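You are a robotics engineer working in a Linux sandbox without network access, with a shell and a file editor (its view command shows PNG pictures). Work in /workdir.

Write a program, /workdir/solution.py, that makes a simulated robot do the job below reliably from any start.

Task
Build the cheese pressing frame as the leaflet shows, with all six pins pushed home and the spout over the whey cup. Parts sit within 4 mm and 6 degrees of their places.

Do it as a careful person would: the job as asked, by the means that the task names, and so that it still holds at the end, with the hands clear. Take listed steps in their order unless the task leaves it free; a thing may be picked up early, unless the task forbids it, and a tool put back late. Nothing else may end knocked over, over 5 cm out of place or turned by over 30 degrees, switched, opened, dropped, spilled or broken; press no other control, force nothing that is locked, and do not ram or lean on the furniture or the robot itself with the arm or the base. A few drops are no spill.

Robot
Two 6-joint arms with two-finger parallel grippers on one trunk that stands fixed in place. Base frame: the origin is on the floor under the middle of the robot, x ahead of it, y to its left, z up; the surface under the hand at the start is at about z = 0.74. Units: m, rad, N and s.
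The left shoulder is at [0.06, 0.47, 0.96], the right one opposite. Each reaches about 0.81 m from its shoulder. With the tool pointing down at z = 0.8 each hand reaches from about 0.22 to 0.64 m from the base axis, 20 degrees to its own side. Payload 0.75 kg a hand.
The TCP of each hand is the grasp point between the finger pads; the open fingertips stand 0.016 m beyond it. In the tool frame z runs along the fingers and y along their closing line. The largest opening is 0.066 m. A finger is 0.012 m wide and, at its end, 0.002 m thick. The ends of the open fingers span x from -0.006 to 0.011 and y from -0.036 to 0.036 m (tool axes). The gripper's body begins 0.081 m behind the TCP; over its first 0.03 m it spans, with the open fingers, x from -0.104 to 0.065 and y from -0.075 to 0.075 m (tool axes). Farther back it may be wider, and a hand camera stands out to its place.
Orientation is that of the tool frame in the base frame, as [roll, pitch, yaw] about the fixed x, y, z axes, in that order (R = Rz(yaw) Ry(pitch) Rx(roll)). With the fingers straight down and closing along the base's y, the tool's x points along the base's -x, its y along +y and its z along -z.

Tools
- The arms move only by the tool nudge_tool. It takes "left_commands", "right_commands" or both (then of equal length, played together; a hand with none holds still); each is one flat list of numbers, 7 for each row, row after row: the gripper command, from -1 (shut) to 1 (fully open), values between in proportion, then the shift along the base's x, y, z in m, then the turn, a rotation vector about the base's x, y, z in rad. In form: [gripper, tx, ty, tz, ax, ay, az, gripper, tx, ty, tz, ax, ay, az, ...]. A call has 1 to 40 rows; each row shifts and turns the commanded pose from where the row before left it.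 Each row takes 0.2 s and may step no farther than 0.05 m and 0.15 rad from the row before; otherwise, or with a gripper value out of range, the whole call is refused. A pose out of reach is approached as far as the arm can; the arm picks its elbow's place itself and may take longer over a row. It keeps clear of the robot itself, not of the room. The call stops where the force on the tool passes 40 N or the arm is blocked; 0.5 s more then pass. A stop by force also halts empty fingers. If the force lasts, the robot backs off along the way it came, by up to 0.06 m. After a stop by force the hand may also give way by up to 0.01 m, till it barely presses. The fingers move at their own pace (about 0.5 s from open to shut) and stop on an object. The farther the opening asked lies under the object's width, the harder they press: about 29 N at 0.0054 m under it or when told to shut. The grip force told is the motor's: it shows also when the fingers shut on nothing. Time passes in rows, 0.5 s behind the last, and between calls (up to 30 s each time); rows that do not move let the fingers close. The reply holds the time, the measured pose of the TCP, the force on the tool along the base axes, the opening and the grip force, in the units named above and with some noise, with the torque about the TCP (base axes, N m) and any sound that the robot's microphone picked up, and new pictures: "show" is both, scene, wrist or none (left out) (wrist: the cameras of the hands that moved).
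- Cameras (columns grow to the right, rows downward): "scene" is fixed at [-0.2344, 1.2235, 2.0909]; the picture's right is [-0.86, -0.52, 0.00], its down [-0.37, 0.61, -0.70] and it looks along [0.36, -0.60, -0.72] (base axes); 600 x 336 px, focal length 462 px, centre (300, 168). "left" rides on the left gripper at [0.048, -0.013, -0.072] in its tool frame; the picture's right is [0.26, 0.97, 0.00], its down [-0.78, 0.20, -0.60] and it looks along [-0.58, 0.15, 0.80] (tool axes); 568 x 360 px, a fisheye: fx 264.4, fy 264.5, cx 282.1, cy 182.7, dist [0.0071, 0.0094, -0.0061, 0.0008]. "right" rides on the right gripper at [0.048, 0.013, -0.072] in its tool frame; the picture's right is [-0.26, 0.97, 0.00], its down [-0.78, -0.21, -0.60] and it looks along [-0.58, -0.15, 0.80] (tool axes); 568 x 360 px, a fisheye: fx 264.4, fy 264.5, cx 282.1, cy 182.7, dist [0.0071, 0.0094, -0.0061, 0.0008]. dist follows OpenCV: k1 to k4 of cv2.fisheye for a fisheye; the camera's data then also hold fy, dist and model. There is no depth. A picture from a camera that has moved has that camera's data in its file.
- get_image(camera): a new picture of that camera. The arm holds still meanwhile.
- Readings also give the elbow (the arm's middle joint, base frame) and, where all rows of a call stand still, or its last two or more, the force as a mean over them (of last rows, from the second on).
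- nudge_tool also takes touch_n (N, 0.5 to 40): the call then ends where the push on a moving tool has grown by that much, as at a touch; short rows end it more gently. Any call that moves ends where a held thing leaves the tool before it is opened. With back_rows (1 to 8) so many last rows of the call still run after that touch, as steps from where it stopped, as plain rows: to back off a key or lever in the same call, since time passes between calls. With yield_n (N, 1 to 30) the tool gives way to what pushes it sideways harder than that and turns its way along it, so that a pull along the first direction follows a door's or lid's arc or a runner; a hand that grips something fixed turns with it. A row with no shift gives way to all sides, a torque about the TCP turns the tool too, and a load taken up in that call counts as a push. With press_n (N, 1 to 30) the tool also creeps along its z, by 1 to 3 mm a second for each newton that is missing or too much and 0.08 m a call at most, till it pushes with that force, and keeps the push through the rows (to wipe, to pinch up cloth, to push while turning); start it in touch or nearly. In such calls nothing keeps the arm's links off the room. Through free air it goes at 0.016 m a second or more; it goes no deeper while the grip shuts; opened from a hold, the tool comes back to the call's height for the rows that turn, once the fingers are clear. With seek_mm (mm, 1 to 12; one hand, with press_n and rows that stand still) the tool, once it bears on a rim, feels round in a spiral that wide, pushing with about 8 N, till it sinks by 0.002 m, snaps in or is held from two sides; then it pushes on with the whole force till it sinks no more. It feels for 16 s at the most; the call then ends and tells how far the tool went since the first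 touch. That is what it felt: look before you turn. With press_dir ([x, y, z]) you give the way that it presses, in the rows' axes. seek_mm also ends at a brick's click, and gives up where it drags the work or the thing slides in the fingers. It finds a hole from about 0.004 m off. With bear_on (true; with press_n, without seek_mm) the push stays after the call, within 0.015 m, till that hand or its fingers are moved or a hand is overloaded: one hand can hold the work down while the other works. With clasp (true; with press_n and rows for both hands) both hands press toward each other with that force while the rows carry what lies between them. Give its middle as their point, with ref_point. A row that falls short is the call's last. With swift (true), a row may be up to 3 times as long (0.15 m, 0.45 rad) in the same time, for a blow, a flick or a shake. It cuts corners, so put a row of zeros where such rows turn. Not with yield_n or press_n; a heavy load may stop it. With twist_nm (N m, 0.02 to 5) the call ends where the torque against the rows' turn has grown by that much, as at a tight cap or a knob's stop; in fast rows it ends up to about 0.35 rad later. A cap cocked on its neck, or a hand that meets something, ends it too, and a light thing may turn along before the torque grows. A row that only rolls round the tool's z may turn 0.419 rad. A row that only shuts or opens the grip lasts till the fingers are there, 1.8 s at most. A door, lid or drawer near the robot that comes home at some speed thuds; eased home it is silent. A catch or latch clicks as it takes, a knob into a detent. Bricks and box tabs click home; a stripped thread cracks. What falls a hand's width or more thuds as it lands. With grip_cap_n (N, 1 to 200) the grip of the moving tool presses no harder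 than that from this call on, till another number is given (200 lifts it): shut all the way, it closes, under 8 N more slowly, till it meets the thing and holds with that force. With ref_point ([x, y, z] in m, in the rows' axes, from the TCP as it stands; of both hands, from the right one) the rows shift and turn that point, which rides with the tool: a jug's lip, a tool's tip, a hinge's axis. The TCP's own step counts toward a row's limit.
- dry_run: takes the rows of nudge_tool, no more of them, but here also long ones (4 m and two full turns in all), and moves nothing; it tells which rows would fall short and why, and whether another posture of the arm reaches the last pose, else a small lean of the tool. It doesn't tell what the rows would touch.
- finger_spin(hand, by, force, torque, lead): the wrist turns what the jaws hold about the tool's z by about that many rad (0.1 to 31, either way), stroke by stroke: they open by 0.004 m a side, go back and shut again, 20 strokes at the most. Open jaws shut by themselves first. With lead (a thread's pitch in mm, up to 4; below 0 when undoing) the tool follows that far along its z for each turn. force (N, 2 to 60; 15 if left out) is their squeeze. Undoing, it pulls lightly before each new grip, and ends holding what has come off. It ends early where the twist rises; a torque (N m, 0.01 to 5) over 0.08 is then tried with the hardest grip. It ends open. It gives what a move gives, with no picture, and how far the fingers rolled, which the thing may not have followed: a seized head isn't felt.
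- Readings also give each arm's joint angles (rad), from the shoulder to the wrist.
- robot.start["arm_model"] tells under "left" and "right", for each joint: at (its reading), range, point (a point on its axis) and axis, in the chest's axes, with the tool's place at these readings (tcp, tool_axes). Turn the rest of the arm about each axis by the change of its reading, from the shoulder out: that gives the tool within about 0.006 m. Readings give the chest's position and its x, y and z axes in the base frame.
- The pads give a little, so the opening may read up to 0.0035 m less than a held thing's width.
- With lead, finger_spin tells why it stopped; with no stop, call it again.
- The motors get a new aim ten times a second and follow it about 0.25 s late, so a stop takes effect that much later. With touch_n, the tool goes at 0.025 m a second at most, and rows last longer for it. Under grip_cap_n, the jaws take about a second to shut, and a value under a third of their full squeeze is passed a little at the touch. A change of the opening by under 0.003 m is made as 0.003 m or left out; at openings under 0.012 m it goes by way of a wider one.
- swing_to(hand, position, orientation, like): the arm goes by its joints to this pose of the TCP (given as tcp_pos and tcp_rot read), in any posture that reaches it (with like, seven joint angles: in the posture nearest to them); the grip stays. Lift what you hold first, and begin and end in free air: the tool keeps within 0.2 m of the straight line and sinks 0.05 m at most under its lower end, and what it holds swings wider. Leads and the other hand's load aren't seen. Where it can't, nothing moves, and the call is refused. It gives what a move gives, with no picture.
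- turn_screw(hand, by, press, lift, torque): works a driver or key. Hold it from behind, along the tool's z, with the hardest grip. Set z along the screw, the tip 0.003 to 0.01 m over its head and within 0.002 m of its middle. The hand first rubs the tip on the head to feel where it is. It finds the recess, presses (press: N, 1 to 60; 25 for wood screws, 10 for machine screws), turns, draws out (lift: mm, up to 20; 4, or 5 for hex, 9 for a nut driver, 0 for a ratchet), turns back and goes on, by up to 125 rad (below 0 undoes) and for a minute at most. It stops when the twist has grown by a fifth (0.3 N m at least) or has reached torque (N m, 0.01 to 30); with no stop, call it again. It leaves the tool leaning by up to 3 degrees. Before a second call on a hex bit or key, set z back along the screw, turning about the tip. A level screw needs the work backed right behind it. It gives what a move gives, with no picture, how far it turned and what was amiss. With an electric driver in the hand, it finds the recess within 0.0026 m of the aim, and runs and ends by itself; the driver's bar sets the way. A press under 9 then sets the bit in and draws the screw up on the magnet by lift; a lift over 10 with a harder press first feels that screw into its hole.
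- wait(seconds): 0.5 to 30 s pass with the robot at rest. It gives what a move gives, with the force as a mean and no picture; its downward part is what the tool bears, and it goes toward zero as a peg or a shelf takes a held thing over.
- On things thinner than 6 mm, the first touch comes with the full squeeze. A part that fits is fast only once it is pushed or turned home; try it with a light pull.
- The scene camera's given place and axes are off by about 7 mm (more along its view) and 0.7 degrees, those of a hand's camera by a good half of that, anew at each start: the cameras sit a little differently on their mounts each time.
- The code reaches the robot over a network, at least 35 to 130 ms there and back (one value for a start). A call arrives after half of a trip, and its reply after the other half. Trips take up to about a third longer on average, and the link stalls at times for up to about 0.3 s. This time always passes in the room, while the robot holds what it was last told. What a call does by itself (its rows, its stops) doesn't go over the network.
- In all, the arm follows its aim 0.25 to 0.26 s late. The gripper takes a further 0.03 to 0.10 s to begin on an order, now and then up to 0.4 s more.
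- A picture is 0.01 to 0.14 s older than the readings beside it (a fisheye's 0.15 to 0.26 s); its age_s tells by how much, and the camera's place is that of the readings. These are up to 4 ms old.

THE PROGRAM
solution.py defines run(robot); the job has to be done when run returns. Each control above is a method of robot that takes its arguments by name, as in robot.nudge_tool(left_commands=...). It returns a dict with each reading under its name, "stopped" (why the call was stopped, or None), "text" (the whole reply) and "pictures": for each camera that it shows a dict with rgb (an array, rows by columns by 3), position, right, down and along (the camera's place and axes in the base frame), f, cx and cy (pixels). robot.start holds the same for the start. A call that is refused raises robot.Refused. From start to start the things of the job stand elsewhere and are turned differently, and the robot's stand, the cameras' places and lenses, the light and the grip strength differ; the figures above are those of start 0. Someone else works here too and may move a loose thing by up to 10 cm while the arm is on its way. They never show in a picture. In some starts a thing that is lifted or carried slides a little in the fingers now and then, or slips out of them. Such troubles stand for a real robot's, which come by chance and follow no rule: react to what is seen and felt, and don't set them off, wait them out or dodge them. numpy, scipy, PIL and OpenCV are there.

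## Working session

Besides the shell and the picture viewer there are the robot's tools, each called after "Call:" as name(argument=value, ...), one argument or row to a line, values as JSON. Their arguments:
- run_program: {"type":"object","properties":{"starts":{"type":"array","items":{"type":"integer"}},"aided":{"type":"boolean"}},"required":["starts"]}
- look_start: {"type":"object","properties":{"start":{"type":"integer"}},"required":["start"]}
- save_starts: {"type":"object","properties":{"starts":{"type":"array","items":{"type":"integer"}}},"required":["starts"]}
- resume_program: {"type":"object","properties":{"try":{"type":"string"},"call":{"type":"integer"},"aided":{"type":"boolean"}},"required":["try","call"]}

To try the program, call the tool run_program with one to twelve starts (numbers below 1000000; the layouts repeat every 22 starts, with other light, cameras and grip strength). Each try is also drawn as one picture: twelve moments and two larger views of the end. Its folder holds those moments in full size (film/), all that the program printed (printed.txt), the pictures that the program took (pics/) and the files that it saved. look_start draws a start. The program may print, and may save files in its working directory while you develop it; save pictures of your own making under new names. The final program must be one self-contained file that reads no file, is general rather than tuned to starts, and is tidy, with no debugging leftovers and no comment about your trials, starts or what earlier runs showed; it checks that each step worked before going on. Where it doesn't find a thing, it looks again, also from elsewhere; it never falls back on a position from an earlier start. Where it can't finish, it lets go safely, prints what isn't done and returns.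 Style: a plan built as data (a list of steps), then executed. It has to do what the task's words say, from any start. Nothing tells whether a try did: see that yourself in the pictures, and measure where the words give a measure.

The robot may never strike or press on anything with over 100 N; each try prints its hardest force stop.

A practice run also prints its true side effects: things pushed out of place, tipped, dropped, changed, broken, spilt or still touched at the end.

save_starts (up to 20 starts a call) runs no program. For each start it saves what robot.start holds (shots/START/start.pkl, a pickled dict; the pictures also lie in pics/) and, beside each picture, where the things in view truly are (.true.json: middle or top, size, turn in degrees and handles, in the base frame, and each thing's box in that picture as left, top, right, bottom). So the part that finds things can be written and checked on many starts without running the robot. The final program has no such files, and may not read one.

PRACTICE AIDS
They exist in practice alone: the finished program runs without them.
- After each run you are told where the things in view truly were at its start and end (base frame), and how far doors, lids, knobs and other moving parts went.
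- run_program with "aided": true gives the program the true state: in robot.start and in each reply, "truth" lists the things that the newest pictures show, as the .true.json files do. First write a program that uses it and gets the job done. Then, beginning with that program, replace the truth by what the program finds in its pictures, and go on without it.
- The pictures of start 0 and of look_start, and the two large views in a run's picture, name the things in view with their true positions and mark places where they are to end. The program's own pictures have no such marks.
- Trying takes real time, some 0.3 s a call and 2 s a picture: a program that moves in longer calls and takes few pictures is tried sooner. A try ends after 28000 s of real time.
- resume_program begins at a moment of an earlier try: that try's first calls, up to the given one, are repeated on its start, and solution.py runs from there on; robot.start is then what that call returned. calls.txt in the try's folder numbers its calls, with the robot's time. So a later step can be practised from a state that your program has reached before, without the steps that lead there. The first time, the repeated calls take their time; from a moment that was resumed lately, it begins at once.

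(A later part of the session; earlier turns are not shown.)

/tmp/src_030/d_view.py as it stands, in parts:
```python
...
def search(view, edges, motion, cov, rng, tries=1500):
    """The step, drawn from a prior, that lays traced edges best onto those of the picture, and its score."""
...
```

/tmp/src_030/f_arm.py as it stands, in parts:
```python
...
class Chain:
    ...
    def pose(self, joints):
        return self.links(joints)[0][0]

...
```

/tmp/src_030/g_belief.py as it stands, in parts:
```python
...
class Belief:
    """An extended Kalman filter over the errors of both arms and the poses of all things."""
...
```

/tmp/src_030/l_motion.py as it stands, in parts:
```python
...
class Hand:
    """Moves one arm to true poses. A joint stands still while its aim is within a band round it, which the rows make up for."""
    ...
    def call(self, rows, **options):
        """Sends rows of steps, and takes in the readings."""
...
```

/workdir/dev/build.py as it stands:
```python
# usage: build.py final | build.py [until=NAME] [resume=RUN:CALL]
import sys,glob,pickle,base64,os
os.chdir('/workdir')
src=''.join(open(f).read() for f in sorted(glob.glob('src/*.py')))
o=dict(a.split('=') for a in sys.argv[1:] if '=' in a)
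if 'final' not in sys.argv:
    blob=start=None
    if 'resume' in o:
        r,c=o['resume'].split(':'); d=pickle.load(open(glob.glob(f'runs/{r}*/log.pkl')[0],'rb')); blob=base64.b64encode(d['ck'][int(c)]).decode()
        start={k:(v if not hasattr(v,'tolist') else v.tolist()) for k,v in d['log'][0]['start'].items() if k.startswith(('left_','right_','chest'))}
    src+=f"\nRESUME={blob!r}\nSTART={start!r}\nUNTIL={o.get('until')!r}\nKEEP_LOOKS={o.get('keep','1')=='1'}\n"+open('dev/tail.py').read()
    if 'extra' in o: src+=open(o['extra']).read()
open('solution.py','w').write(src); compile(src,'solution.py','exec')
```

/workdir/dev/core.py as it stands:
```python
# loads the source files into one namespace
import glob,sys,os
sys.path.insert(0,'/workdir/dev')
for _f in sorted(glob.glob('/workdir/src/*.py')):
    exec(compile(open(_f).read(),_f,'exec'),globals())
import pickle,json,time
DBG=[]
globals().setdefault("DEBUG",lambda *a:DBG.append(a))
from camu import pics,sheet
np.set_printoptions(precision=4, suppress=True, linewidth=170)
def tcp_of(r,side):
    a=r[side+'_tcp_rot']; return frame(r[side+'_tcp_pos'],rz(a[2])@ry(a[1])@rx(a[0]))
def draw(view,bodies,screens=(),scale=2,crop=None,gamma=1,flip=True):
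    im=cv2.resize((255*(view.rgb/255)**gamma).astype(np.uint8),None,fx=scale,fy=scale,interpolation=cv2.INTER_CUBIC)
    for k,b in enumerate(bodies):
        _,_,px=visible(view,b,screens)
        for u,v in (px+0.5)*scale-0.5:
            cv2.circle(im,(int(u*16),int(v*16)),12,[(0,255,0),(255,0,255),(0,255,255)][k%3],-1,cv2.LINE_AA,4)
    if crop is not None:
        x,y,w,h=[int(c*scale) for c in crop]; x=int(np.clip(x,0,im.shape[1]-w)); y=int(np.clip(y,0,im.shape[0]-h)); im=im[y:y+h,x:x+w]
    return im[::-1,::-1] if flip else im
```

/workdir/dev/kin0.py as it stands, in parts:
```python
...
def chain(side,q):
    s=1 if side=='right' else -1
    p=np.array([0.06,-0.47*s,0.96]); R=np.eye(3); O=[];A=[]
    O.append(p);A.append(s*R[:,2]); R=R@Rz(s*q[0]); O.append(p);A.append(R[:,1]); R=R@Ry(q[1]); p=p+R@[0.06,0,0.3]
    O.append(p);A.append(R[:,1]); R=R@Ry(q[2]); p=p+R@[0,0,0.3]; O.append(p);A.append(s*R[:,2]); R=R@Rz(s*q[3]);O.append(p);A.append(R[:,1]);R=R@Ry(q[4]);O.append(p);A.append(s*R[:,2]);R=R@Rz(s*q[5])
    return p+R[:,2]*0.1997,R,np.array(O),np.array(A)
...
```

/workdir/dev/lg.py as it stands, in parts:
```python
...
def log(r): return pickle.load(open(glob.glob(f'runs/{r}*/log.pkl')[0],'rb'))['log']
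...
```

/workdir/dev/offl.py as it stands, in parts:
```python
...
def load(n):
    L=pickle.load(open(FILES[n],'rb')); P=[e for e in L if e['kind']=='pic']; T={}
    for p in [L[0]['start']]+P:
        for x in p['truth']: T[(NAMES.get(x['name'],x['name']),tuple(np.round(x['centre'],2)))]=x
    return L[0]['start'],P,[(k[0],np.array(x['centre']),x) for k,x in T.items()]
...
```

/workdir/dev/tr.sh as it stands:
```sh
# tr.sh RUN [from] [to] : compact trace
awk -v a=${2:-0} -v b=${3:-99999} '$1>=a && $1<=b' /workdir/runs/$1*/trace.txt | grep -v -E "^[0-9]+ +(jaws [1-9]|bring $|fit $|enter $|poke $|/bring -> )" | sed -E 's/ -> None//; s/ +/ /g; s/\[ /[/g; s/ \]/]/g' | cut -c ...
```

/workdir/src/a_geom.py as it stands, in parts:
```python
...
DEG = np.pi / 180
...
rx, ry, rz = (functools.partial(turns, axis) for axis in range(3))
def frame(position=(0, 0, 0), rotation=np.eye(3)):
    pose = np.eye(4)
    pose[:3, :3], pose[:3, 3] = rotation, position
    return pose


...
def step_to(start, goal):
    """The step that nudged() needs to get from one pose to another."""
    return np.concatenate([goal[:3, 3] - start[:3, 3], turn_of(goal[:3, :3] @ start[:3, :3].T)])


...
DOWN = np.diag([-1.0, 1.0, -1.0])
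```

Call:
resume_program(
  try="030_start33",
  call=529,
)

```text
start 33: the program ran to its end; ended at 1471 s after 190 calls; force stops 1, the hardest at 48 N; side effects: none; picture: runs/031_start33/film.png
truly, at the start (base frame, m): tall post middle [0.583, 0.375, 0.753], turned 78.0 degrees; short post middle [0.522, 0.37, 0.753], turned 90.0 degrees; spouted dish middle [0.561, -0.198, 0.754], turned 6.0 degrees; baby cheese mould middle [0.681, -0.279, 0.77], turned 107.0 degrees; blue follower middle [0.376, -0.14, 0.755], turned -164.0 degrees; guide bar middle [0.451, 0.373, 0.749], turned -88.0 degrees; forked plunger middle [0.315, 0.296, 0.75], turned -127.0 degrees; press lever middle [0.557, 0.125, 0.751], turned -67.0 degrees; weight peg middle [0.447, -0.447, 0.78], turned -175.0 degrees; knobbed pin middle [0.424, 0.178, 0.748], turned -96.0 degrees; knobbed pin middle [0.274, 0.023, 0.748], turned -134.0 degrees; knobbed pin middle [0.343, -0.018, 0.748], turned -149.0 degrees; knobbed pin middle [0.26, -0.405, 0.75], turned 32.0 degrees; knobbed pin middle [0.267, -0.343, 0.756], turned -104.0 degrees; knobbed pin middle [0.389, -0.362, 0.748], turned -123.0 degrees; large iron weight middle [0.497, -0.327, 0.748], turned -112.0 degrees
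truly, at the end (base frame, m): tall post middle [0.43, 0.136, 0.857], turned 90.0 degrees; short post middle [0.43, -0.035, 0.837], turned 89.0 degrees; spouted dish middle [0.413, 0.052, 0.775], turned -94.0 degrees; baby cheese mould middle [0.43, 0.052, 0.794], turned 132.0 degrees; blue follower middle [0.431, 0.052, 0.821], turned 83.0 degrees; guide bar middle [0.43, 0.051, 0.884], turned -90.0 degrees; forked plunger middle [0.429, 0.052, 0.895], turned 90.0 degrees; press lever middle [0.429, 0.017, 0.935], turned -90.0 degrees; weight peg middle [0.447, -0.447, 0.78], turned -175.0 degrees; knobbed pin middle [0.424, 0.178, 0.748], turned -96.0 degrees; knobbed pin middle [0.426, -0.034, 0.902], turned -93.0 degrees; knobbed pin middle [0.426, 0.136, 0.902], turned -91.0 degrees; knobbed pin middle [0.42, -0.035, 0.782], turned -89.0 degrees; knobbed pin middle [0.238, 0.04, 0.748], turned -33.0 degrees; knobbed pin middle [0.42, 0.136, 0.782], turned -88.0 degrees; large iron weight middle [0.497, -0.327, 0.748], turned -112.0 degrees
lever: the right arm was stopped: stopped in row 7 (right hand): the force on the tool passed its limit at 48 N (the readings are from after the stop); the commanded pose is now the measured one
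lever: the lever does not show
pivot pin: the pin is not where it was
pivot pin: the jaws have not caught the pin
pivot pin: the pin is not where it was
pivot pin: the jaws have not caught the pin
pivot pin: the pin is not where it was
pivot pin: the left arm cannot reach
pivot pin: the pin is not where it was
pivot pin: the left arm cannot reach
pivot pin: the left arm cannot reach
pivot pin: the left arm cannot reach
pivot pin: the left arm cannot reach
pivot pin: the left arm cannot reach
pivot pin: the left arm cannot reach
pivot pin: the left arm cannot reach
pivot pin: the left arm cannot reach
pivot pin: the left arm cannot reach
HOPELESS the pivot pin could not be fitted
calls 719 pics 39 real 1031 s, in calls 894 s; lever@529 lever@550 lever@573 lever@583 lever@589 pivotpin@616 pivotpin@621 pivotpin@634 pivotpin@638 pivotpin@651 pivotpin@656 pivotpin@661 pivotpin@665 pivotpin@669 pivotpin@675 pivotpin@681 pivotpin@687 pivotpin@693 pivotpin@698 pivotpin@703 pivotpin@708
```

```bash
cd /workdir && bash dev/tr.sh 031 529 680 | head -190
```

```text
529 ==== STEP lever call 529
529 next_move lever -> move pin 2.8 via [24. 3.7 74.8] 
529 take pin right c0.7+0.5 w22 gap42 z[0 -26 -97] x[0 -97 26] at[-11 7 19] MK True
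532 look r 4 dtool [-0.8 -1.1 -0.7]
534 glide err[0.6 0.2 0.5 0.3 0.2 0.2]
535 look r 3 dtool [-0.3 0.2 -1.]
536 glide err[-0.7 0. -0.1 0.2 0.2 -0.2]
537 steer err[0.3 -0.5 0.1 0.1 0.1 -0.4]
538 steer err[0.2 0.4 0.1 0.1 0.1 -0.3]
539 jaws 0.0m 21.0
540 jaws 0.0m 21.0
541 glide err[0.9 0.9 0.3 -0.1 -0.6 -0.1]
542 look r 4 held:True dtool [-0.8 0.2 -0.7] dheld [2.6 -0. -0.9 2.2 1.5 1.4]
542 put pin [24. 3.7 74.8]
544 look r 5 held:True dtool [-1.6 -0.8 1.] dheld [-0.1 0. 0.3 -0.2 -0.1 -0.]
545 glide err[1.6 -9. 19. -0.4 -0.3 -2.1]
546 push 0.7N err[0.1 0.3 26.2 0. -0. -0.]
549 glide err[-0. 10.5 38. 1.2 -0.2 0.1]
550 look r 10 dtool [-0.5 0.6 -0.3]
550 ==== STEP lever call 550
550 next_move lever -> move lever 2.2 via [32.5 -10.3 74.] 
550 take lever left c0.1+0.1 w11 gap31 z[0 -50 -87] x[0 87 -50] at[0 -24 20] True
554 look l 4 dtool [-0. 0.3 0.1]
556 glide err[-0.1 -0.1 -0.6 0.2 0.1 -0.3]
557 look l 2 dtool [-0.2 0.9 0.5]
558 glide err[0.2 0.4 0. -0.2 -0.7 0.2]
559 steer err[-1.4 -0.2 -0.1 -0.1 -0.5 -0.1]
560 steer err[0.5 0.3 -0.2 -0.2 -0.5 0.]
561 jaws 0.0m 9.8
562 jaws 0.0m 9.8
563 glide err[-1. -0.4 -1.9 0.1 0.6 -0.]
564 look l 4 held:True dtool [-0.1 0. 0.8] dheld [-0.3 0.3 0.2 0.8 -0.5 -0.3]
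564 put lever [32.5 -10.3 74.]
567 look l 6 -pin held:True dtool [-0.1 0. -0.2] dheld [-0.5 -0. 0.3 0.2 0. -0.1]
568 glide err[0.8 -0.4 0.8 -0.1 -0.3 0.]
569 push 0.7N err[0.2 0.6 -0.3 0.1 0. 0.3]
572 glide err[1.5 -1.9 3.3 -0.2 -0.2 0.1]
573 look l 9 dtool [-0.4 0.1 0.7]
573 ==== STEP lever call 573
573 next_move lever -> move lever 0.2 
573 take lever right c0.0+0.1 w11 gap31 z[0 50 -87] x[0 87 50] at[0 -34 17] True
578 look r 4 dtool [-1.8 -0.3 -1.]
580 glide err[-0.2 -3.8 0. 0.1 -0.4 -1.]
581 look r 3 dtool [0.9 -0. 0.2]
582 glide err[6.4 -0.7 8.7 0.9 -1.2 -0.9]
583 steer !! Setback('the right arm was stopped: stopped in row 7 (right hand): the force on the tool passed its limit at 48 N (the readings are from after the sto
583 /take !! Setback('the right arm was stopped: stopped in row 7 (right hand): the force on the tool passed its limit at 48 N (the readings are from after the sto
583 ==== STEP lever call 583
583 next_move lever -> move lever 0.2 
583 take lever right c0.0+0.1 w11 gap31 z[0 50 -87] x[0 87 50] at[0 -34 17] True
586 look r 4 dtool [-0.7 -0.8 -0.2]
588 glide err[-0.9 -1.3 -0.7 -0. 0.1 -0.5]
589 look r 3 dtool [0.9 -0.1 -0.4]
589 /take !! Setback('the lever does not show')
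589 ==== STEP lever call 589
592 look r 9 NEW lever dtool [-0.3 0.3 -0.3]
592 next_move lever -> move lever 0.2 
592 take lever right c0.0+0.1 w11 gap31 z[0 50 -87] x[0 87 50] at[0 -34 17] True
594 look r 5 dtool [0.4 -0.2 -0.4]
596 glide err[1. -0.6 0.4 0.1 -0. -0.1]
597 look r 4 dtool [0.1 -0.4 -0.6]
598 glide err[0.6 -0. -0.2 0.1 -0.2 -0.2]
599 steer err[0.7 0.3 0.3 0.2 -0.4 -0.1]
600 steer err[-0.1 -0.3 -0.6 0.1 -0.2 -0.1]
601 jaws 0.0m 9.8
602 jaws 0.0m 9.8
603 glide err[0.5 -0.7 -0.1 -0.2 -0. -0.]
604 look r 5 held:True dtool [-0.8 -0.9 -0.3] dheld [0.9 -0.1 -1.2 0.1 1.1 0.1]
606 look r 9 held:True dtool [-0.2 0.3 -0.2] dheld [-1.5 -0.2 1.8 -0.1 -1.8 -0.3]
607 glide err[-0.1 -3.2 -0.2 -0. -0.2 -0.6]
608 look r 9 held:True dtool [-0.5 -0.4 -0.2] dheld [0.3 -0. 0.1 -0. -0.1 -0.]
609 steer err[-0.6 0.1 -3. 0. -0.4 -0.7]
610 steer err[-0.2 0.2 1.1 0.5 -0.8 -0.5]
611 steer err[-0.5 0.5 0.4 0.9 -1.3 -0.4]
612 steer err[0.1 -0.7 -1.3 0.9 -1.2 -0.5]
613 push 0.4N err[0.6 -0.3 -0.5 0.1 0.2 0.2]
613 slide 16.8m -> 16.4m 
614 push 0.4N err[-0.4 -0.4 -1.5 0. 0.2 0.1]
614 slide 2.0m -> 0.5m 
615 look r 8 held:True dtool [-0.2 -0.4 0.1] dheld [0.5 0. -0.6 0. 0.6 0.1]
616 steer err[-0.7 -0. -0.9 0.8 0.3 -0.]
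616 ==== STEP pivot pin call 616
616 next_move pin -> move pin 0.2 
616 take pin left c0.0+0.1 w16 gap36 z[37 0 -93] x[-93 0 -37] at[-14 0 12] True
620 look l 7 -pin dtool [-0.7 -0.3 0.5]
620 /take !! Setback('the pin is not where it was')
621 jaws 0.0m 9.8
621 ==== STEP pivot pin call 621
621 next_move pin -> move pin 0.1 
621 take pin left c0.0+0.0 w16 gap36 z[50 0 -87] x[-87 0 -50] at[-16 0 12] True
623 look l 7 dtool [-0.2 0.4 0.2]
625 glide err[2.2 -11.5 42.4 -1.5 -0.9 -0.7]
626 look l 5 dtool [-0.8 0.5 0.2]
627 glide err[-0.7 -15.9 50.9 -1.4 -0.9 -0.7]
628 steer err[-2.6 -19.2 56.8 -1.4 -0.9 -0.7]
629 steer err[-4.1 -21.4 61. -1.4 -0.9 -0.7]
630 jaws 0.0m 0.0
631 jaws 0.0m 0.0
633 glide err[14.9 -17.9 -30. -0.1 -1.2 -1.]
633 /take !! Setback('the jaws have not caught the pin')
634 jaws 0.0m 9.8
634 ==== STEP pivot pin call 634
634 next_move pin -> move pin 0.1 
634 take pin left c0.1+0.0 w16 gap36 z[50 0 -87] x[-87 0 -50] at[-16 0 12] True
637 look l 5 dtool [0.1 -0.1 0.7]
637 /take !! Setback('the pin is not where it was')
638 jaws 0.0m 9.8
638 ==== STEP pivot pin call 638
638 next_move pin -> move pin 0.1 
638 take pin left c0.0+0.0 w16 gap36 z[50 0 -87] x[-87 0 -50] at[-16 0 12] True
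640 look l 5 dtool [-0.2 0.5 0.3]
642 glide err[-22. 26.4 68.3 -1.3 -0.4 4.1]
643 look l 5 dtool [-0.3 0.5 0.1]
644 glide err[-25.4 22.5 77. -1.6 -0.2 3.8]
645 steer err[-27.6 19.3 82.9 -1.6 -0.2 3.8]
646 steer err[-29. 17.2 87.2 -1.6 -0.2 3.8]
647 jaws 0.0m 0.0
648 jaws 0.0m 0.0
650 glide err[15.7 25.3 -52.1 0. -0. 0.]
650 /take !! Setback('the jaws have not caught the pin')
651 jaws 0.0m 9.8
651 ==== STEP pivot pin call 651
651 next_move pin -> move pin 2.1 via [53.3 47.9 74.8] 
651 take pin left c0.1+0.4 w22 gap42 z[0 0 -100] x[0 -100 0] at[-11 3 20] MK True
655 look l 3 dtool [0.3 -0.5 0.8]
655 /take !! Setback('the pin is not where it was')
656 jaws 0.0m 9.8
656 ==== STEP pivot pin call 656
656 next_move pin -> move pin 0.1 
656 take pin left c0.0+0.0 w16 gap36 z[50 0 -87] x[-87 0 -50] at[-16 0 12] True
659 look l 1 dtool [0.2 -1.5 0.9]
660 glide !! Setback('the left arm cannot reach')
660 /take !! Setback('the left arm cannot reach')
661 jaws 0.0m 9.8
661 ==== STEP pivot pin call 661
661 next_move pin -> move pin 0.0 
661 take pin left c0.0+0.0 w16 gap36 z[50 0 -87] x[-87 0 -50] at[-16 0 12] True
664 look l 3 dtool [-0.7 -0.1 -0.6]
664 /take !! Setback('the pin is not where it was')
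665 jaws 0.0m 9.8
665 ==== STEP pivot pin call 665
665 next_move pin -> move pin 0.0 
665 take pin left c0.0+0.0 w16 gap36 z[50 0 -87] x[-87 0 -50] at[-16 0 12] True
667 look l 3 dtool [-0. 0.6 -0.4]
668 glide !! Setback('the left arm cannot reach')
668 /take !! Setback('the left arm cannot reach')
669 jaws 0.0m 9.8
669 ==== STEP pivot pin call 669
669 next_move pin -> move pin 0.0 
669 take pin left c0.0+0.0 w16 gap36 z[50 0 -87] x[-87 0 -50] at[-16 0 12] True
673 look l 3 dtool [-0. -0.2 0.3]
674 glide !! Setback('the left arm cannot reach')
674 /take !! Setback('the left arm cannot reach')
675 jaws 0.0m 9.8
675 ==== STEP pivot pin call 675
675 next_move pin -> move pin 0.0 
675 take pin left c0.0+0.0 w16 gap36 z[50 0 -87] x[-87 0 -50] at[-16 0 12] True
679 look l 3 dtool [-0.4 -0.1 -0.]
680 glide !! Setback('the left arm cannot reach')
680 /take !! Setback('the left arm cannot reach')
```

View /workdir/runs/031_start33/film.png

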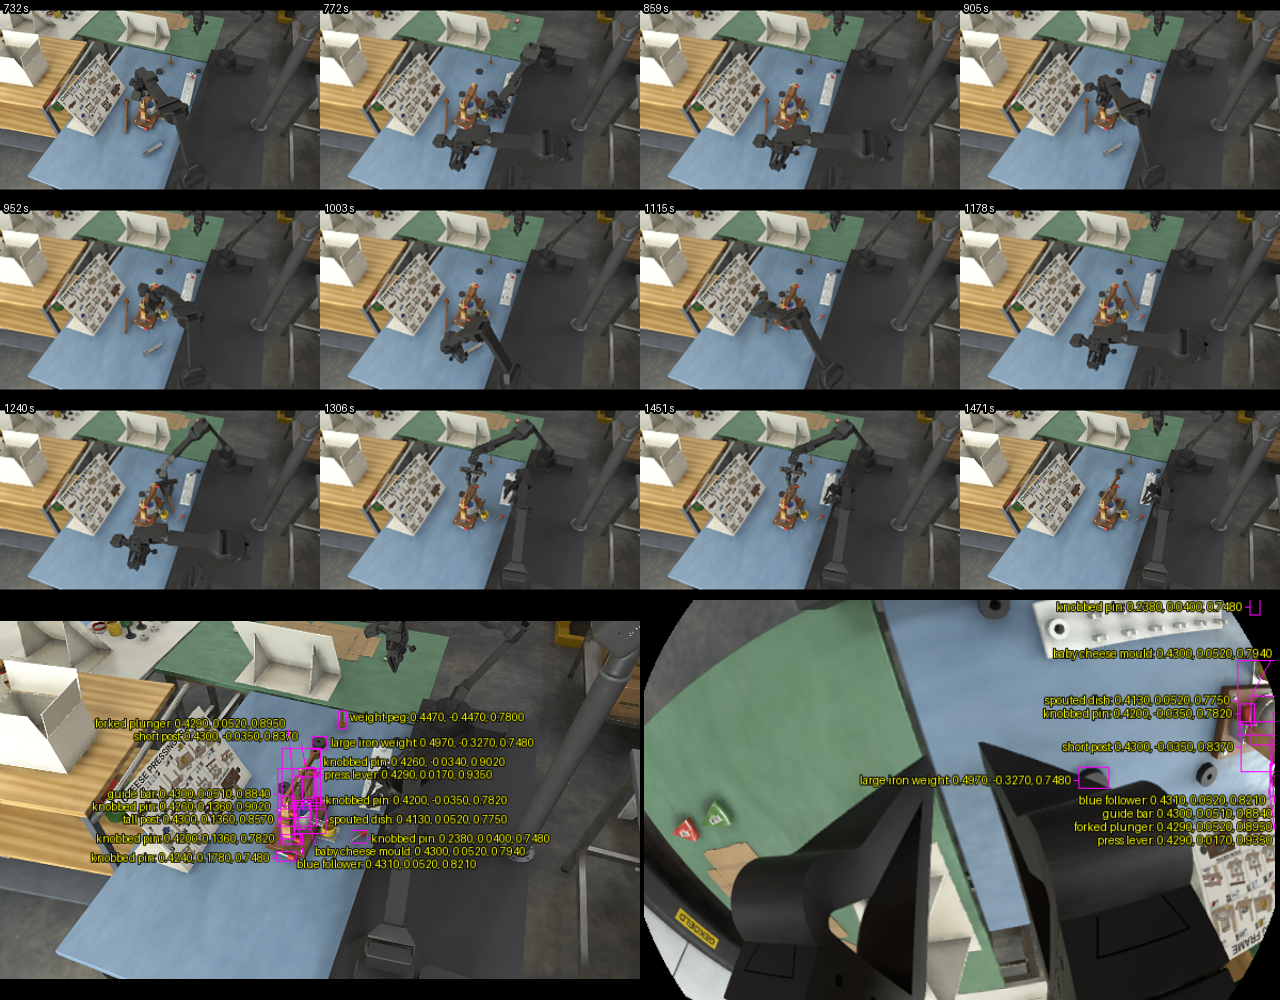

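```bash
cd /workdir && cat dev/fol.py | head -30; python - <<'EOF'
import pickle,numpy as np
np.set_printoptions(precision=3,suppress=True,linewidth=200)
L=pickle.load(open('runs/031_start33/log.pkl','rb'))['log']
for e in L:
    if e['kind']=='nudge_tool' and e['call'] in (543,545,546,549,577,580,582,583,619,622,625,627,629,639,642,658):
        s='left' if 'left_commands' in e['kw'] else 'right'; r=e['r']
        print(e['call'],s,np.array(r[s+'_tcp_pos']),np.array(r[s+'_tcp_rot']),'q',np.array(r[s+'_joint angles']),'F',r[s+'_wrist_force'],r['stopped'],[k for k in r if not k.startswith(('left','right','chest'))], 'rows',len(e['kw'][s+'_commands'])//7)
EOF
grep -n "^54[56] \|^625 \|^582 " runs/031_start33/calls.txt | cut -c1-300; ls runs/031_start33; cat src/f_arm.py
```

```text
from lg import *
L=log(sys.argv[1]); a,b=int(sys.argv[2]),int(sys.argv[3])
f=lambda v:' '.join(f'{1000*x:5.1f}' for x in v)
for e in L:
    if e['kind']=='drive' and a<=e['call']<=b:
        print(e['call'],e['n'],'B     ' if e['ways'] is None else ''.join('-0+'[int(w)+1] for w in e['ways']),'dq',f(np.clip(e['q1']-e['q0'],-.0999,.0999)),'| aim-q',f(e['aim']-e['q1']),'| dcentre',f(e['centre1']-e['centre0']))
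543 right [0.226 0.03  0.789] [-3.136 -0.241 -0.663] q [ 1.333  0.883  0.     1.103 -0.234  1.262 -1.063] F [-2.0, -10.4, 1.4] None ['stopped', 'clock'] rows 38
545 right [0.226 0.031 0.79 ] [-3.136 -0.241 -0.663] q [ 1.333  0.885  0.     1.098 -0.234  1.264 -1.063] F [-2.4, -10.2, 2.0] None ['stopped', 'clock'] rows 6
546 right [0.226 0.031 0.79 ] [-3.136 -0.241 -0.663] q [ 1.333  0.885  0.     1.096 -0.234  1.264 -1.063] F [-1.8, -9.4, 0.9] None ['stopped', 'clock'] rows 3
549 right [0.215 0.056 0.91 ] [-3.121 -0.235 -0.656] q [ 1.363  0.841  0.     0.766 -0.222  1.618 -1.126] F [-1.7, -3.8, -3.9] None ['stopped', 'clock'] rows 13
577 right [ 0.332 -0.188  0.816] [-3.051 -0.401  2.035] q [0.599 0.424 0.    1.925 0.531 0.908 1.33 ] F [-1.0, -1.4, 2.4] None ['stopped', 'clock'] rows 3
580 right [ 0.352 -0.141  0.775] [-3.11  -0.497  2.119] q [0.627 0.623 0.    1.766 0.677 0.869 1.166] F [-4.5, -5.8, 13.0] None ['stopped', 'clock'] rows 14
582 right [ 0.355 -0.134  0.774] [-3.136 -0.503  2.131] q [0.634 0.63  0.    1.758 0.695 0.852 1.15 ] F [-4.6, -8.2, 23.2] None ['stopped', 'clock'] rows 5
583 right [ 0.355 -0.132  0.774] [ 3.091 -0.522  2.161] q [0.63  0.621 0.    1.787 0.756 0.808 1.07 ] F [-3.0, -3.9, 2.8] stopped in row 7 (right hand): the force on the tool passed its limit at 48 N (the readings are from after the stop); the commanded pose is now the measured one ['stopped', 'text', 'clock', 'stops so far', 'stopped in row 7 (right hand)'] rows 7
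619 left [0.225 0.006 0.827] [ 3.114  0.517 -2.187] q [ 1.367  0.918  0.     0.97  -0.349  1.637  2.374] F [1.4, 3.8, 1.3] None ['stopped', 'clock', 'stops so far'] rows 3
622 left [0.225 0.005 0.827] [ 3.109  0.518 -2.19 ] q [ 1.367  0.925  0.     0.962 -0.349  1.644  2.37 ] F [-1.1, 12.7, 4.1] None ['stopped', 'clock', 'stops so far'] rows 6
625 left [0.221 0.005 0.82 ] [ 3.109  0.522 -2.173] q [ 1.374  0.942  0.     0.953 -0.34   1.648  2.393] F [0.6, 1.6, 2.0] None ['stopped', 'clock', 'stops so far'] rows 11
627 left [0.221 0.005 0.82 ] [ 3.107  0.522 -2.175] q [ 1.374  0.942  0.     0.953 -0.34   1.648  2.393] F [0.4, -0.4, 2.8] None ['stopped', 'clock', 'stops so far'] rows 11
629 left [0.221 0.005 0.82 ] [ 3.107  0.522 -2.175] q [ 1.374  0.942  0.     0.953 -0.34   1.648  2.393] F [-0.5, 1.2, 3.3] None ['stopped', 'clock', 'stops so far'] rows 16
639 left [0.207 0.045 0.847] [ 3.105  0.524 -2.084] q [ 1.372  0.759  0.     1.213 -0.302  1.602  2.496] F [4.3, -4.7, 1.0] None ['stopped', 'clock', 'stops so far'] rows 11
642 left [0.196 0.043 0.846] [ 3.093  0.517 -2.103] q [ 1.389  0.759  0.     1.213 -0.29   1.604  2.496] F [0.8, 2.6, -2.0] None ['stopped', 'clock', 'stops so far'] rows 15
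658 left [ 0.212 -0.013  0.804] [-2.964 -0.056  0.436] q [ 1.276  0.85   0.     1.107 -0.03   1.37  -1.415] F [5.9, -9.9, -2.4] None ['stopped', 'clock', 'stops so far'] rows 8
545:545 1078.0 s nudge_tool
546:546 1078.7 s nudge_tool
582:582 1192.7 s nudge_tool
625:625 1296.0 s nudge_tool
calls.txt
film
film.png
log.pkl
pics
printed.txt
solution.py
trace.txt


# ---------------------------------------------------------------- the arms

class Chain:
    """Kinematics of one arm."""

    LOW = np.array([-1.9, -1.2, 0.48, -2.9, 0.22, -2.93])
    HIGH = np.array([1.9, 1.19, 2.85, 2.9, 2.12, 2.93])
    EASE = np.array([0.3, 0.14, 0.45, 0.4, 0.45, 0.25])
    UPPER, FORE, HAND = np.array([0.0595, 0, 0.3]), 0.3, 0.1998
    CRANK = np.arctan2(UPPER[0], UPPER[2])

    def __init__(self, side, chest):
        self.sign = 1 if side == "right" else -1
        self.shoulder = np.array([0.06, -0.47 * self.sign, 0]) + chest

    def links(self, joints):
        """Tool poses, elbows and wrists for rows of joint angles."""
        q = np.atleast_2d(joints)
        upper = rz(self.sign * q[:, 0]) @ ry(q[:, 1])
        fore = upper @ ry(q[:, 2])
        elbow = self.shoulder + upper @ self.UPPER
        wrist = elbow + fore[:, :, 2] * self.FORE
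        poses = np.tile(np.eye(4), (len(q), 1, 1))
        poses[:, :3, :3] = fore @ rz(self.sign * q[:, 3]) @ ry(q[:, 4]) @ rz(self.sign * q[:, 5])
        poses[:, :3, 3] = wrist + poses[:, :3, 2] * self.HAND
        return poses, elbow, wrist

    def pose(self, joints):
        return self.links(joints)[0][0]

    def jacobian(self, joints):
        poses = self.links(joints + np.vstack([np.zeros(6), 1e-6 * np.eye(6)]))[0]
        return np.array([step_to(poses[0], pose) for pose in poses[1:]]).T / 1e-6

    def solve(self, poses):
        """Joint angles for tool poses, with the elbow up and the wrist bent forward. Out of reach, the arm is straight."""
        poses = np.reshape(poses, (-1, 4, 4))
        wrist = poses[:, :3, 3] - poses[:, :3, 2] * self.HAND - self.shoulder
        span, upper = np.linalg.norm(wrist, axis=1), np.linalg.norm(self.UPPER)
        bend = np.arccos(np.clip((span ** 2 - upper ** 2 - self.FORE ** 2) / (2 * upper * self.FORE), -1, 1))
        swing = np.arctan2(wrist[:, 1], wrist[:, 0])
        lean = (np.arctan2(np.hypot(wrist[:, 0], wrist[:, 1]), wrist[:, 2])
                - np.arctan2(self.FORE * np.sin(bend), upper + self.FORE * np.cos(bend)))
        m = (rz(swing) @ ry(lean + bend)).transpose(0, 2, 1) @ poses[:, :3, :3]
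        return np.column_stack([self.sign * swing, lean - self.CRANK, bend + self.CRANK,
                                self.sign * np.arctan2(m[:, 1, 2], m[:, 0, 2]), np.arccos(np.clip(m[:, 2, 2], -1, 1)),
                                self.sign * np.arctan2(m[:, 2, 1], -m[:, 2, 0])])

    def strain(self, joints, margin=0.0):
        """A cost that grows toward the joints' limits, a straight elbow and a straight wrist; infinite beyond them."""
        room = np.minimum(joints - self.LOW, self.HIGH - joints) + margin * self.EASE / self.EASE[1]
        return np.where((room > 0).all(-1), (np.clip(1 - room / self.EASE, 0, 1) ** 2).sum(-1), np.inf)

    def near(self, pose, joints):
        """The joint angles for a pose that is close to that of the given ones."""
        scale = np.array([1, 1, 1, 0.15, 0.15, 0.15])
        for _ in range(4):
            jacobian, miss = self.jacobian(joints) * scale[:, None], step_to(self.pose(joints), pose) * scale
            joints = joints + np.linalg.solve(jacobian.T @ jacobian + 1e-4 * np.eye(6), jacobian.T @ miss)
        return joints
```

```bash
cd /workdir && python dev/lg.py 031 573 578 581 586 592 594 && python - <<'EOF'
import pickle,numpy as np
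np.set_printoptions(precision=4,suppress=True,linewidth=200)
L=pickle.load(open('runs/031_start33/log.pkl','rb'))['log']
for e in L:
    if e['kind']=='snap' and e['call'] in (567,573,578,581,586,589,592,594):
        for k,p,r,h in e['things']:
            if k=='lever': print(e['call'],p[:3,3],np.degrees(np.arctan2(p[1,1],p[0,1])).round(1),r)
EOF
```

```text
567 [ 0.3217 -0.1074  0.7669] 125.2 True
573 [ 0.3253 -0.1043  0.7403] 127.4 True
578 [ 0.324  -0.1031  0.7401] 127.5 True
581 [ 0.3238 -0.1031  0.7401] 127.5 None
586 [ 0.3239 -0.1031  0.7401] 127.5 None
589 [ 0.3238 -0.1031  0.74  ] 127.5 None
592 [ 0.3397 -0.0795  0.74  ] 123.2 None
594 [ 0.3401 -0.0798  0.7401] 123.3 True
```

View /workdir/v/a.png

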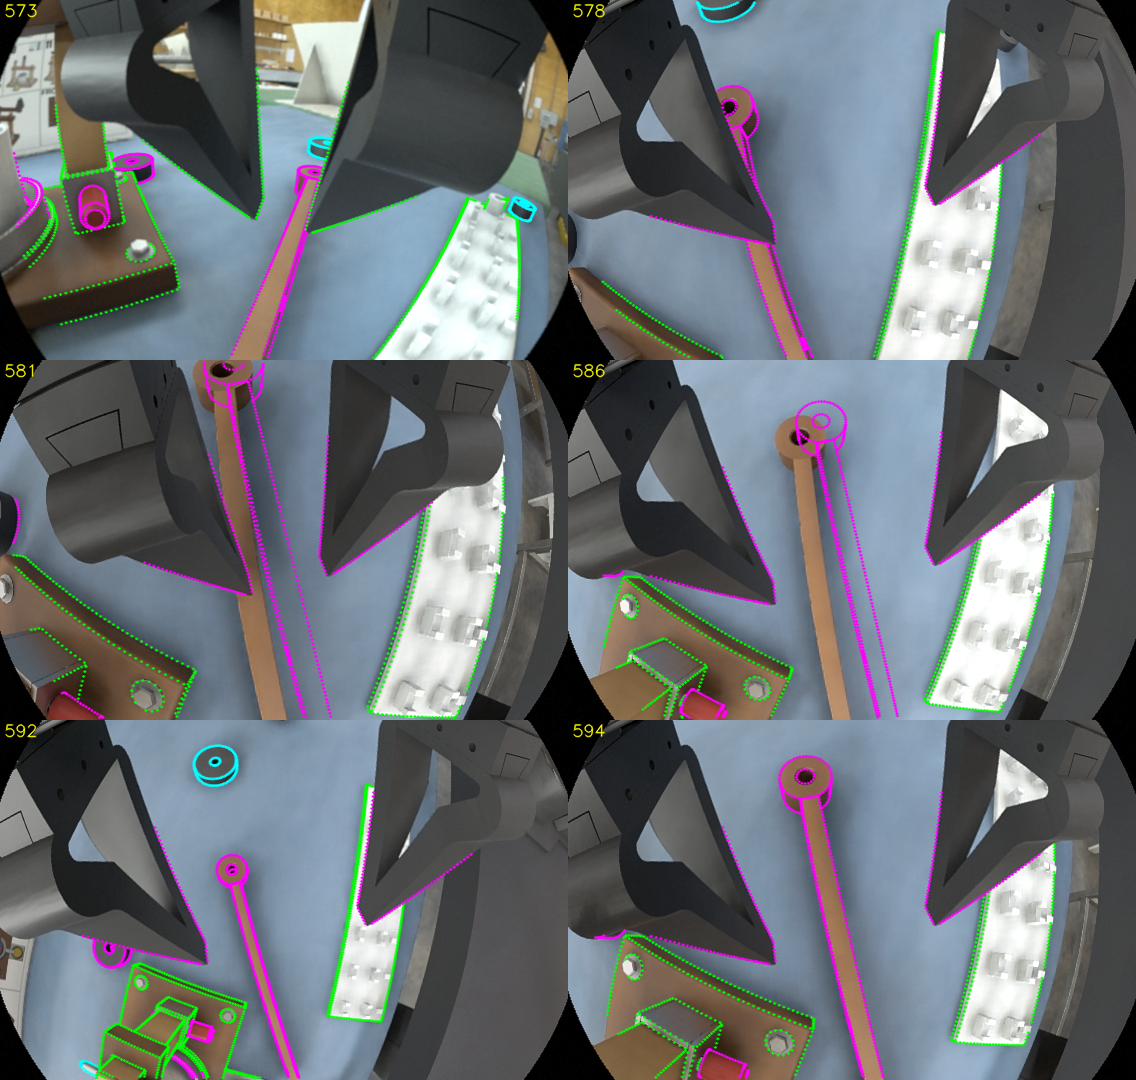

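```bash
cd /workdir && python dev/fol.py 031 574 583; python - <<'EOF'
import pickle,numpy as np
np.set_printoptions(precision=3,suppress=True,linewidth=200)
L=pickle.load(open('runs/031_start33/log.pkl','rb'))['log']
for e in L:
    if e['kind']=='nudge_tool' and e['call'] in (543,545,546,549,574,575,576,577,579,580):
        s='left' if 'left_commands' in e['kw'] else 'right'; r=e['r']
        print(e['call'],s,np.array(r[s+'_tcp_pos']),'q',np.array(r[s+'_joint angles']),'F',r[s+'_wrist_force'],r['stopped'], 'rows',len(e['kw'][s+'_commands'])//7, r['clock'])
    if e['kind']=='drive' and e['call'] in (543,545,546,549,576,580): print('   aim',e['aim'],'bias',e['centre0'],'->',e['centre1'])
EOF
```

```text
575 55 --+++- dq -99.9 -99.9  99.9  99.9  99.9 -99.9 | aim-q  20.2  -4.7  34.0 -22.4 -30.5  23.3 | dcentre  12.9 -16.9  50.2   4.8 -46.5 -10.5
576 31 ++-+-+ dq  99.9  99.9 -90.4  99.9 -99.9  99.9 | aim-q  32.9 144.7  -9.6  97.9 -128.6 -165.4 | dcentre -14.8 139.2 -187.9 103.2  57.8 -143.2
580 13 ++-++- dq  28.1  99.9 -99.9  99.9 -39.6 -99.9 | aim-q  36.1 159.3 -39.1  89.0 -95.3 -167.1 | dcentre   3.2  15.3 -29.4  -9.2  26.4   3.1
582 4 ++-+-- dq   8.6   6.0  -9.2  18.0 -17.9 -12.5 | aim-q  46.3 182.9 -47.0  80.7 -91.6 -161.9 | dcentre  10.1  23.8  -7.8  -8.3  10.5   5.2
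543 right [0.226 0.03  0.789] q [ 1.333  0.883  0.     1.103 -0.234  1.262 -1.063] F [-2.0, -10.4, 1.4] None rows 38 1076.7
   aim [ 1.356  0.913  1.038 -0.249  1.278 -1.09 ] bias [ 0.013  0.014 -0.006 -0.017 -0.     0.017] -> [ 0.02   0.034 -0.049 -0.012  0.013 -0.024]
545 right [0.226 0.031 0.79 ] q [ 1.333  0.885  0.     1.098 -0.234  1.264 -1.063] F [-2.4, -10.2, 2.0] None rows 6 1078.0
   aim [ 1.363  0.97   0.993 -0.244  1.248 -1.116] bias [ 0.02   0.034 -0.049 -0.012  0.013 -0.024] -> [ 0.026  0.088 -0.09  -0.011 -0.013 -0.051]
546 right [0.226 0.031 0.79 ] q [ 1.333  0.885  0.     1.096 -0.234  1.264 -1.063] F [-1.8, -9.4, 0.9] None rows 3 1078.7
   aim [ 1.36   1.017  1.015 -0.252  1.198 -1.1  ] bias [ 0.026  0.088 -0.09  -0.011 -0.013 -0.051] -> [ 0.026  0.088 -0.09  -0.011 -0.013 -0.051]
549 right [0.215 0.056 0.91 ] q [ 1.363  0.841  0.     0.766 -0.222  1.618 -1.126] F [-1.7, -3.8, -3.9] None rows 13 1084.0
   aim [ 1.388  0.886  0.804 -0.233  1.496 -1.154] bias [ 0.026  0.088 -0.09  -0.011 -0.013 -0.051] -> [ 0.022  0.082  0.055 -0.011 -0.126 -0.026]
574 left [0.419 0.395 1.044] q [ 0.225 -0.093  0.     1.742 -0.033  1.311  0.   ] F [4.8, -1.9, 1.3] None rows 40 1173.8
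575 left [0.28  0.5   1.032] q [-0.173 -0.428  0.     2.087  0.04   1.52  -0.157] F [4.6, 0.9, 2.2] None rows 16 1177.5
576 right [ 0.331 -0.189  0.816] q [0.599 0.424 0.    1.925 0.527 0.913 1.33 ] F [-4.0, -3.5, 1.7] None rows 32 1184.5
   aim [0.632 0.568 1.916 0.624 0.785 1.165] bias [ 0.045  0.007  0.192 -0.01  -0.184 -0.025] -> [ 0.03   0.146  0.005  0.093 -0.126 -0.168]
577 right [ 0.332 -0.188  0.816] q [0.599 0.424 0.    1.925 0.531 0.908 1.33 ] F [-1.0, -1.4, 2.4] None rows 3 1185.8
579 right [ 0.332 -0.188  0.815] q [0.599 0.426 0.    1.925 0.531 0.909 1.33 ] F [-4.4, -2.0, 0.2] None rows 3 1187.5
580 right [ 0.352 -0.141  0.775] q [0.627 0.623 0.    1.766 0.677 0.869 1.166] F [-4.5, -5.8, 13.0] None rows 14 1190.9
   aim [0.663 0.782 1.727 0.766 0.774 0.999] bias [ 0.03   0.146  0.005  0.093 -0.126 -0.168] -> [ 0.034  0.161 -0.025  0.084 -0.099 -0.165]
```

```bash
cd /workdir && cat > dev/x5.py <<'EOF'

def run(robot):
    b = Belief(robot.start); out = []
    for side in ('right',):
        limb = b.limbs[side]; t0 = limb.chain.pose(limb.joints)
        for goal in (frame([0.226, 0.03, 0.76], rz(-0.663) @ ry(-0.241) @ rx(-3.136)), frame([0.18, -0.05, 0.76], DOWN), frame([0.18, -0.25, 0.76], DOWN), frame([0.1, 0.0, 0.9], DOWN)):
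            r = robot.dry_run(**{side + '_commands': [1.0, *map(float, step_to(t0, goal))]}); print(r['text'][:500], [k for k in r])
    h = Hand(robot, b, 'right'); goal = frame([0.226, 0.03, 0.76], rz(-0.663) @ ry(-0.241) @ rx(-3.136))
    r = h.call([step_to(h.limb.chain.pose(h.limb.joints), goal) / 14] * 14); print(r['text'][:900], [k for k in r])
EOF
python dev/build.py extra=dev/x5.py
```

```text
(no output)
```

Call:
run_program(
  starts=[33],
)

```text
start 33: the program crashed; ended at 0 s after 5 calls; force stops 0; side effects: none; picture: runs/032_start33/film.png
truly, at the start (base frame, m): tall post middle [0.583, 0.375, 0.753], turned 78.0 degrees; short post middle [0.522, 0.37, 0.753], turned 90.0 degrees; spouted dish middle [0.561, -0.198, 0.754], turned 6.0 degrees; baby cheese mould middle [0.681, -0.279, 0.77], turned 107.0 degrees; blue follower middle [0.376, -0.14, 0.755], turned -164.0 degrees; guide bar middle [0.451, 0.373, 0.749], turned -88.0 degrees; forked plunger middle [0.315, 0.296, 0.75], turned -127.0 degrees; press lever middle [0.557, 0.125, 0.751], turned -67.0 degrees; weight peg middle [0.447, -0.447, 0.78], turned -175.0 degrees; knobbed pin middle [0.424, 0.178, 0.748], turned -96.0 degrees; knobbed pin middle [0.274, 0.023, 0.748], turned -134.0 degrees; knobbed pin middle [0.343, -0.018, 0.748], turned -149.0 degrees; knobbed pin middle [0.26, -0.405, 0.75], turned 32.0 degrees; knobbed pin middle [0.267, -0.343, 0.756], turned -104.0 degrees; knobbed pin middle [0.389, -0.362, 0.748], turned -123.0 degrees; large iron weight middle [0.497, -0.327, 0.748], turned -112.0 degrees
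truly, at the end (base frame, m): tall post middle [0.583, 0.375, 0.753], turned 78.0 degrees; short post middle [0.522, 0.37, 0.753], turned 90.0 degrees; spouted dish middle [0.561, -0.198, 0.754], turned 6.0 degrees; baby cheese mould middle [0.681, -0.279, 0.77], turned 107.0 degrees; blue follower middle [0.376, -0.14, 0.755], turned -164.0 degrees; guide bar middle [0.451, 0.373, 0.749], turned -88.0 degrees; forked plunger middle [0.315, 0.296, 0.75], turned -127.0 degrees; press lever middle [0.557, 0.125, 0.751], turned -67.0 degrees; weight peg middle [0.447, -0.447, 0.78], turned -175.0 degrees; knobbed pin middle [0.424, 0.178, 0.748], turned -96.0 degrees; knobbed pin middle [0.274, 0.023, 0.748], turned -134.0 degrees; knobbed pin middle [0.343, -0.018, 0.748], turned -149.0 degrees; knobbed pin middle [0.26, -0.405, 0.75], turned 32.0 degrees; knobbed pin middle [0.267, -0.343, 0.756], turned -104.0 degrees; knobbed pin middle [0.389, -0.362, 0.748], turned -123.0 degrees; large iron weight middle [0.497, -0.327, 0.748], turned -112.0 degrees
right hand would fall short: row 1 (row 1: the arm would meet the robot's body; short by 0.062 m and 0.332 rad; no clear posture reaches the last pose from here; it does with the tool turned by [0.332, 0.419, 0.0] rad about the base axes) ['stopped', 'text', 'right hand would fall short', 'pictures']
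right hand would fall short: row 1 (row 1: the arm would meet the robot's body; short by 0.049 m and 0.0 rad; no clear posture reaches the last pose from here) ['stopped', 'text', 'right hand would fall short', 'pictures']
right hand would fall short: row 1 (row 1: the arm would meet the robot's body; short by 0.038 m and 0.0 rad; no clear posture reaches the last pose from here) ['stopped', 'text', 'right hand would fall short', 'pictures']
every row is in reach ['stopped', 'text', 'every row is in reach', 'pictures']
Traceback (most recent call last):
  File "solution.py", line 2770, in run
    r = h.call([step_to(h.limb.chain.pose(h.limb.joints), goal) / 14] * 14); print(r['text'][:900], [k for k in r])
  File "solution.py", line 1878, in call
    reply = self.robot.nudge_tool(**{self.side + "_commands": commands}, **options)
Refused: row 1 steps farther than a row can; nothing moved
```

```bash
cd /workdir && cat > dev/x5.py <<'EOF'

import re
def run(robot):
    b = Belief(robot.start); out = []
    def low(side, x, y, R):
        limb = b.limbs[side]; t0 = limb.chain.pose(limb.joints); up = frame([x, y, 0.92], R)
        r = robot.dry_run(**{side + '_commands': [0.0, *map(float, step_to(t0, up)), 0.0, 0, 0, -0.19, 0, 0, 0]})['text']
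        m = re.search(r'short by ([\d.]+) m', r); z = 0.73 + float(m[1]) if m else 0.73
        out.append((side, x, y, R, z, r))
        return ' row1' if 'row 1:' in r else '    -' if not m else f'{(z - 0.74) * 1e3:5.0f}' if 'body' in r else '  oth'
    xs = np.arange(0.14, 0.33, 0.02)
    for name, R in (('down', DOWN), ('yaw90', rz(90 * DEG) @ DOWN), ('out30', ry(-30 * DEG) @ DOWN), ('in30', ry(30 * DEG) @ DOWN)):
        print(name, xs * 100)
        for y in (-0.55, -0.4, -0.25, -0.1, 0.03): print(y, *[low('right', x, y, R) for x in xs])
    pickle.dump(out, open('dry.pkl', 'wb'))
EOF
python dev/build.py extra=dev/x5.py
```

```text
(no output)
```

Call:
run_program(
  starts=[33],
)

```text
start 33: the program ran to its end; ended at 9 s after 200 calls; force stops 0; side effects: none; picture: runs/033_start33/film.png
truly, at the start (base frame, m): tall post middle [0.583, 0.375, 0.753], turned 78.0 degrees; short post middle [0.522, 0.37, 0.753], turned 90.0 degrees; spouted dish middle [0.561, -0.198, 0.754], turned 6.0 degrees; baby cheese mould middle [0.681, -0.279, 0.77], turned 107.0 degrees; blue follower middle [0.376, -0.14, 0.755], turned -164.0 degrees; guide bar middle [0.451, 0.373, 0.749], turned -88.0 degrees; forked plunger middle [0.315, 0.296, 0.75], turned -127.0 degrees; press lever middle [0.557, 0.125, 0.751], turned -67.0 degrees; weight peg middle [0.447, -0.447, 0.78], turned -175.0 degrees; knobbed pin middle [0.424, 0.178, 0.748], turned -96.0 degrees; knobbed pin middle [0.274, 0.023, 0.748], turned -134.0 degrees; knobbed pin middle [0.343, -0.018, 0.748], turned -149.0 degrees; knobbed pin middle [0.26, -0.405, 0.75], turned 32.0 degrees; knobbed pin middle [0.267, -0.343, 0.756], turned -104.0 degrees; knobbed pin middle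 [0.389, -0.362, 0.748], turned -123.0 degrees; large iron weight middle [0.497, -0.327, 0.748], turned -112.0 degrees
truly, at the end (base frame, m): tall post middle [0.583, 0.375, 0.753], turned 78.0 degrees; short post middle [0.522, 0.37, 0.753], turned 90.0 degrees; spouted dish middle [0.561, -0.198, 0.754], turned 6.0 degrees; baby cheese mould middle [0.681, -0.279, 0.77], turned 107.0 degrees; blue follower middle [0.376, -0.14, 0.755], turned -164.0 degrees; guide bar middle [0.451, 0.373, 0.749], turned -88.0 degrees; forked plunger middle [0.315, 0.296, 0.75], turned -127.0 degrees; press lever middle [0.557, 0.125, 0.751], turned -67.0 degrees; weight peg middle [0.447, -0.447, 0.78], turned -175.0 degrees; knobbed pin middle [0.424, 0.178, 0.748], turned -96.0 degrees; knobbed pin middle [0.274, 0.023, 0.748], turned -134.0 degrees; knobbed pin middle [0.343, -0.018, 0.748], turned -149.0 degrees; knobbed pin middle [0.26, -0.405, 0.75], turned 32.0 degrees; knobbed pin middle [0.267, -0.343, 0.756], turned -104.0 degrees; knobbed pin middle [0.389, -0.362, 0.748], turned -123.0 degrees; large iron weight middle [0.497, -0.327, 0.748], turned -112.0 degrees
down [14. 16. 18. 20. 22. 24. 26. 28. 30. 32.]
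-0.55  row1   175   131    82    52    12     -     -     -     -
-0.4  row1   174   119    58    23    12     -     -     -     -
-0.25   109   109   109    52    22    12     -     -     -     -
-0.1   109   109   109    52    22    14     -     -     -     -
0.03   109   109  row1  row1  row1  row1  row1  row1  row1  row1
yaw90 [14. 16. 18. 20. 22. 24. 26. 28. 30. 32.]
-0.55  row1   172   150   125    86    18     -     -     -     -
-0.4  row1   181   168   134    92    18     -     -     -     -
-0.25   109   109   109   109    86    18     -     -     -     -
-0.1   109   109   109   109    86    18     -     -     -     -
0.03   109   109  row1  row1  row1  row1  row1  row1  row1  row1
out30 [14. 16. 18. 20. 22. 24. 26. 28. 30. 32.]
-0.55  row1  row1   156   137   130   116    60   oth   oth   oth
-0.4  row1  row1   180   129   112    79    60   oth   oth   oth
-0.25   112   112   104    82    69    61    60     -     -     -
-0.1   112   112   104    84    69    61    60     -     -     -
0.03   112   112   104    82    69    61  row1  row1  row1  row1
in30 [14. 16. 18. 20. 22. 24. 26. 28. 30. 32.]
-0.55  row1   175   149     -     -     -     -     -     -     -
-0.4  row1   174   144     -     -     -     -     -     -     -
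-0.25   109   109   109     -     -     -     -     -     -     -
-0.1   109   109   109     -     -     -     -     -     -     -
0.03  row1  row1  row1  row1  row1  row1  row1  row1  row1  row1
```

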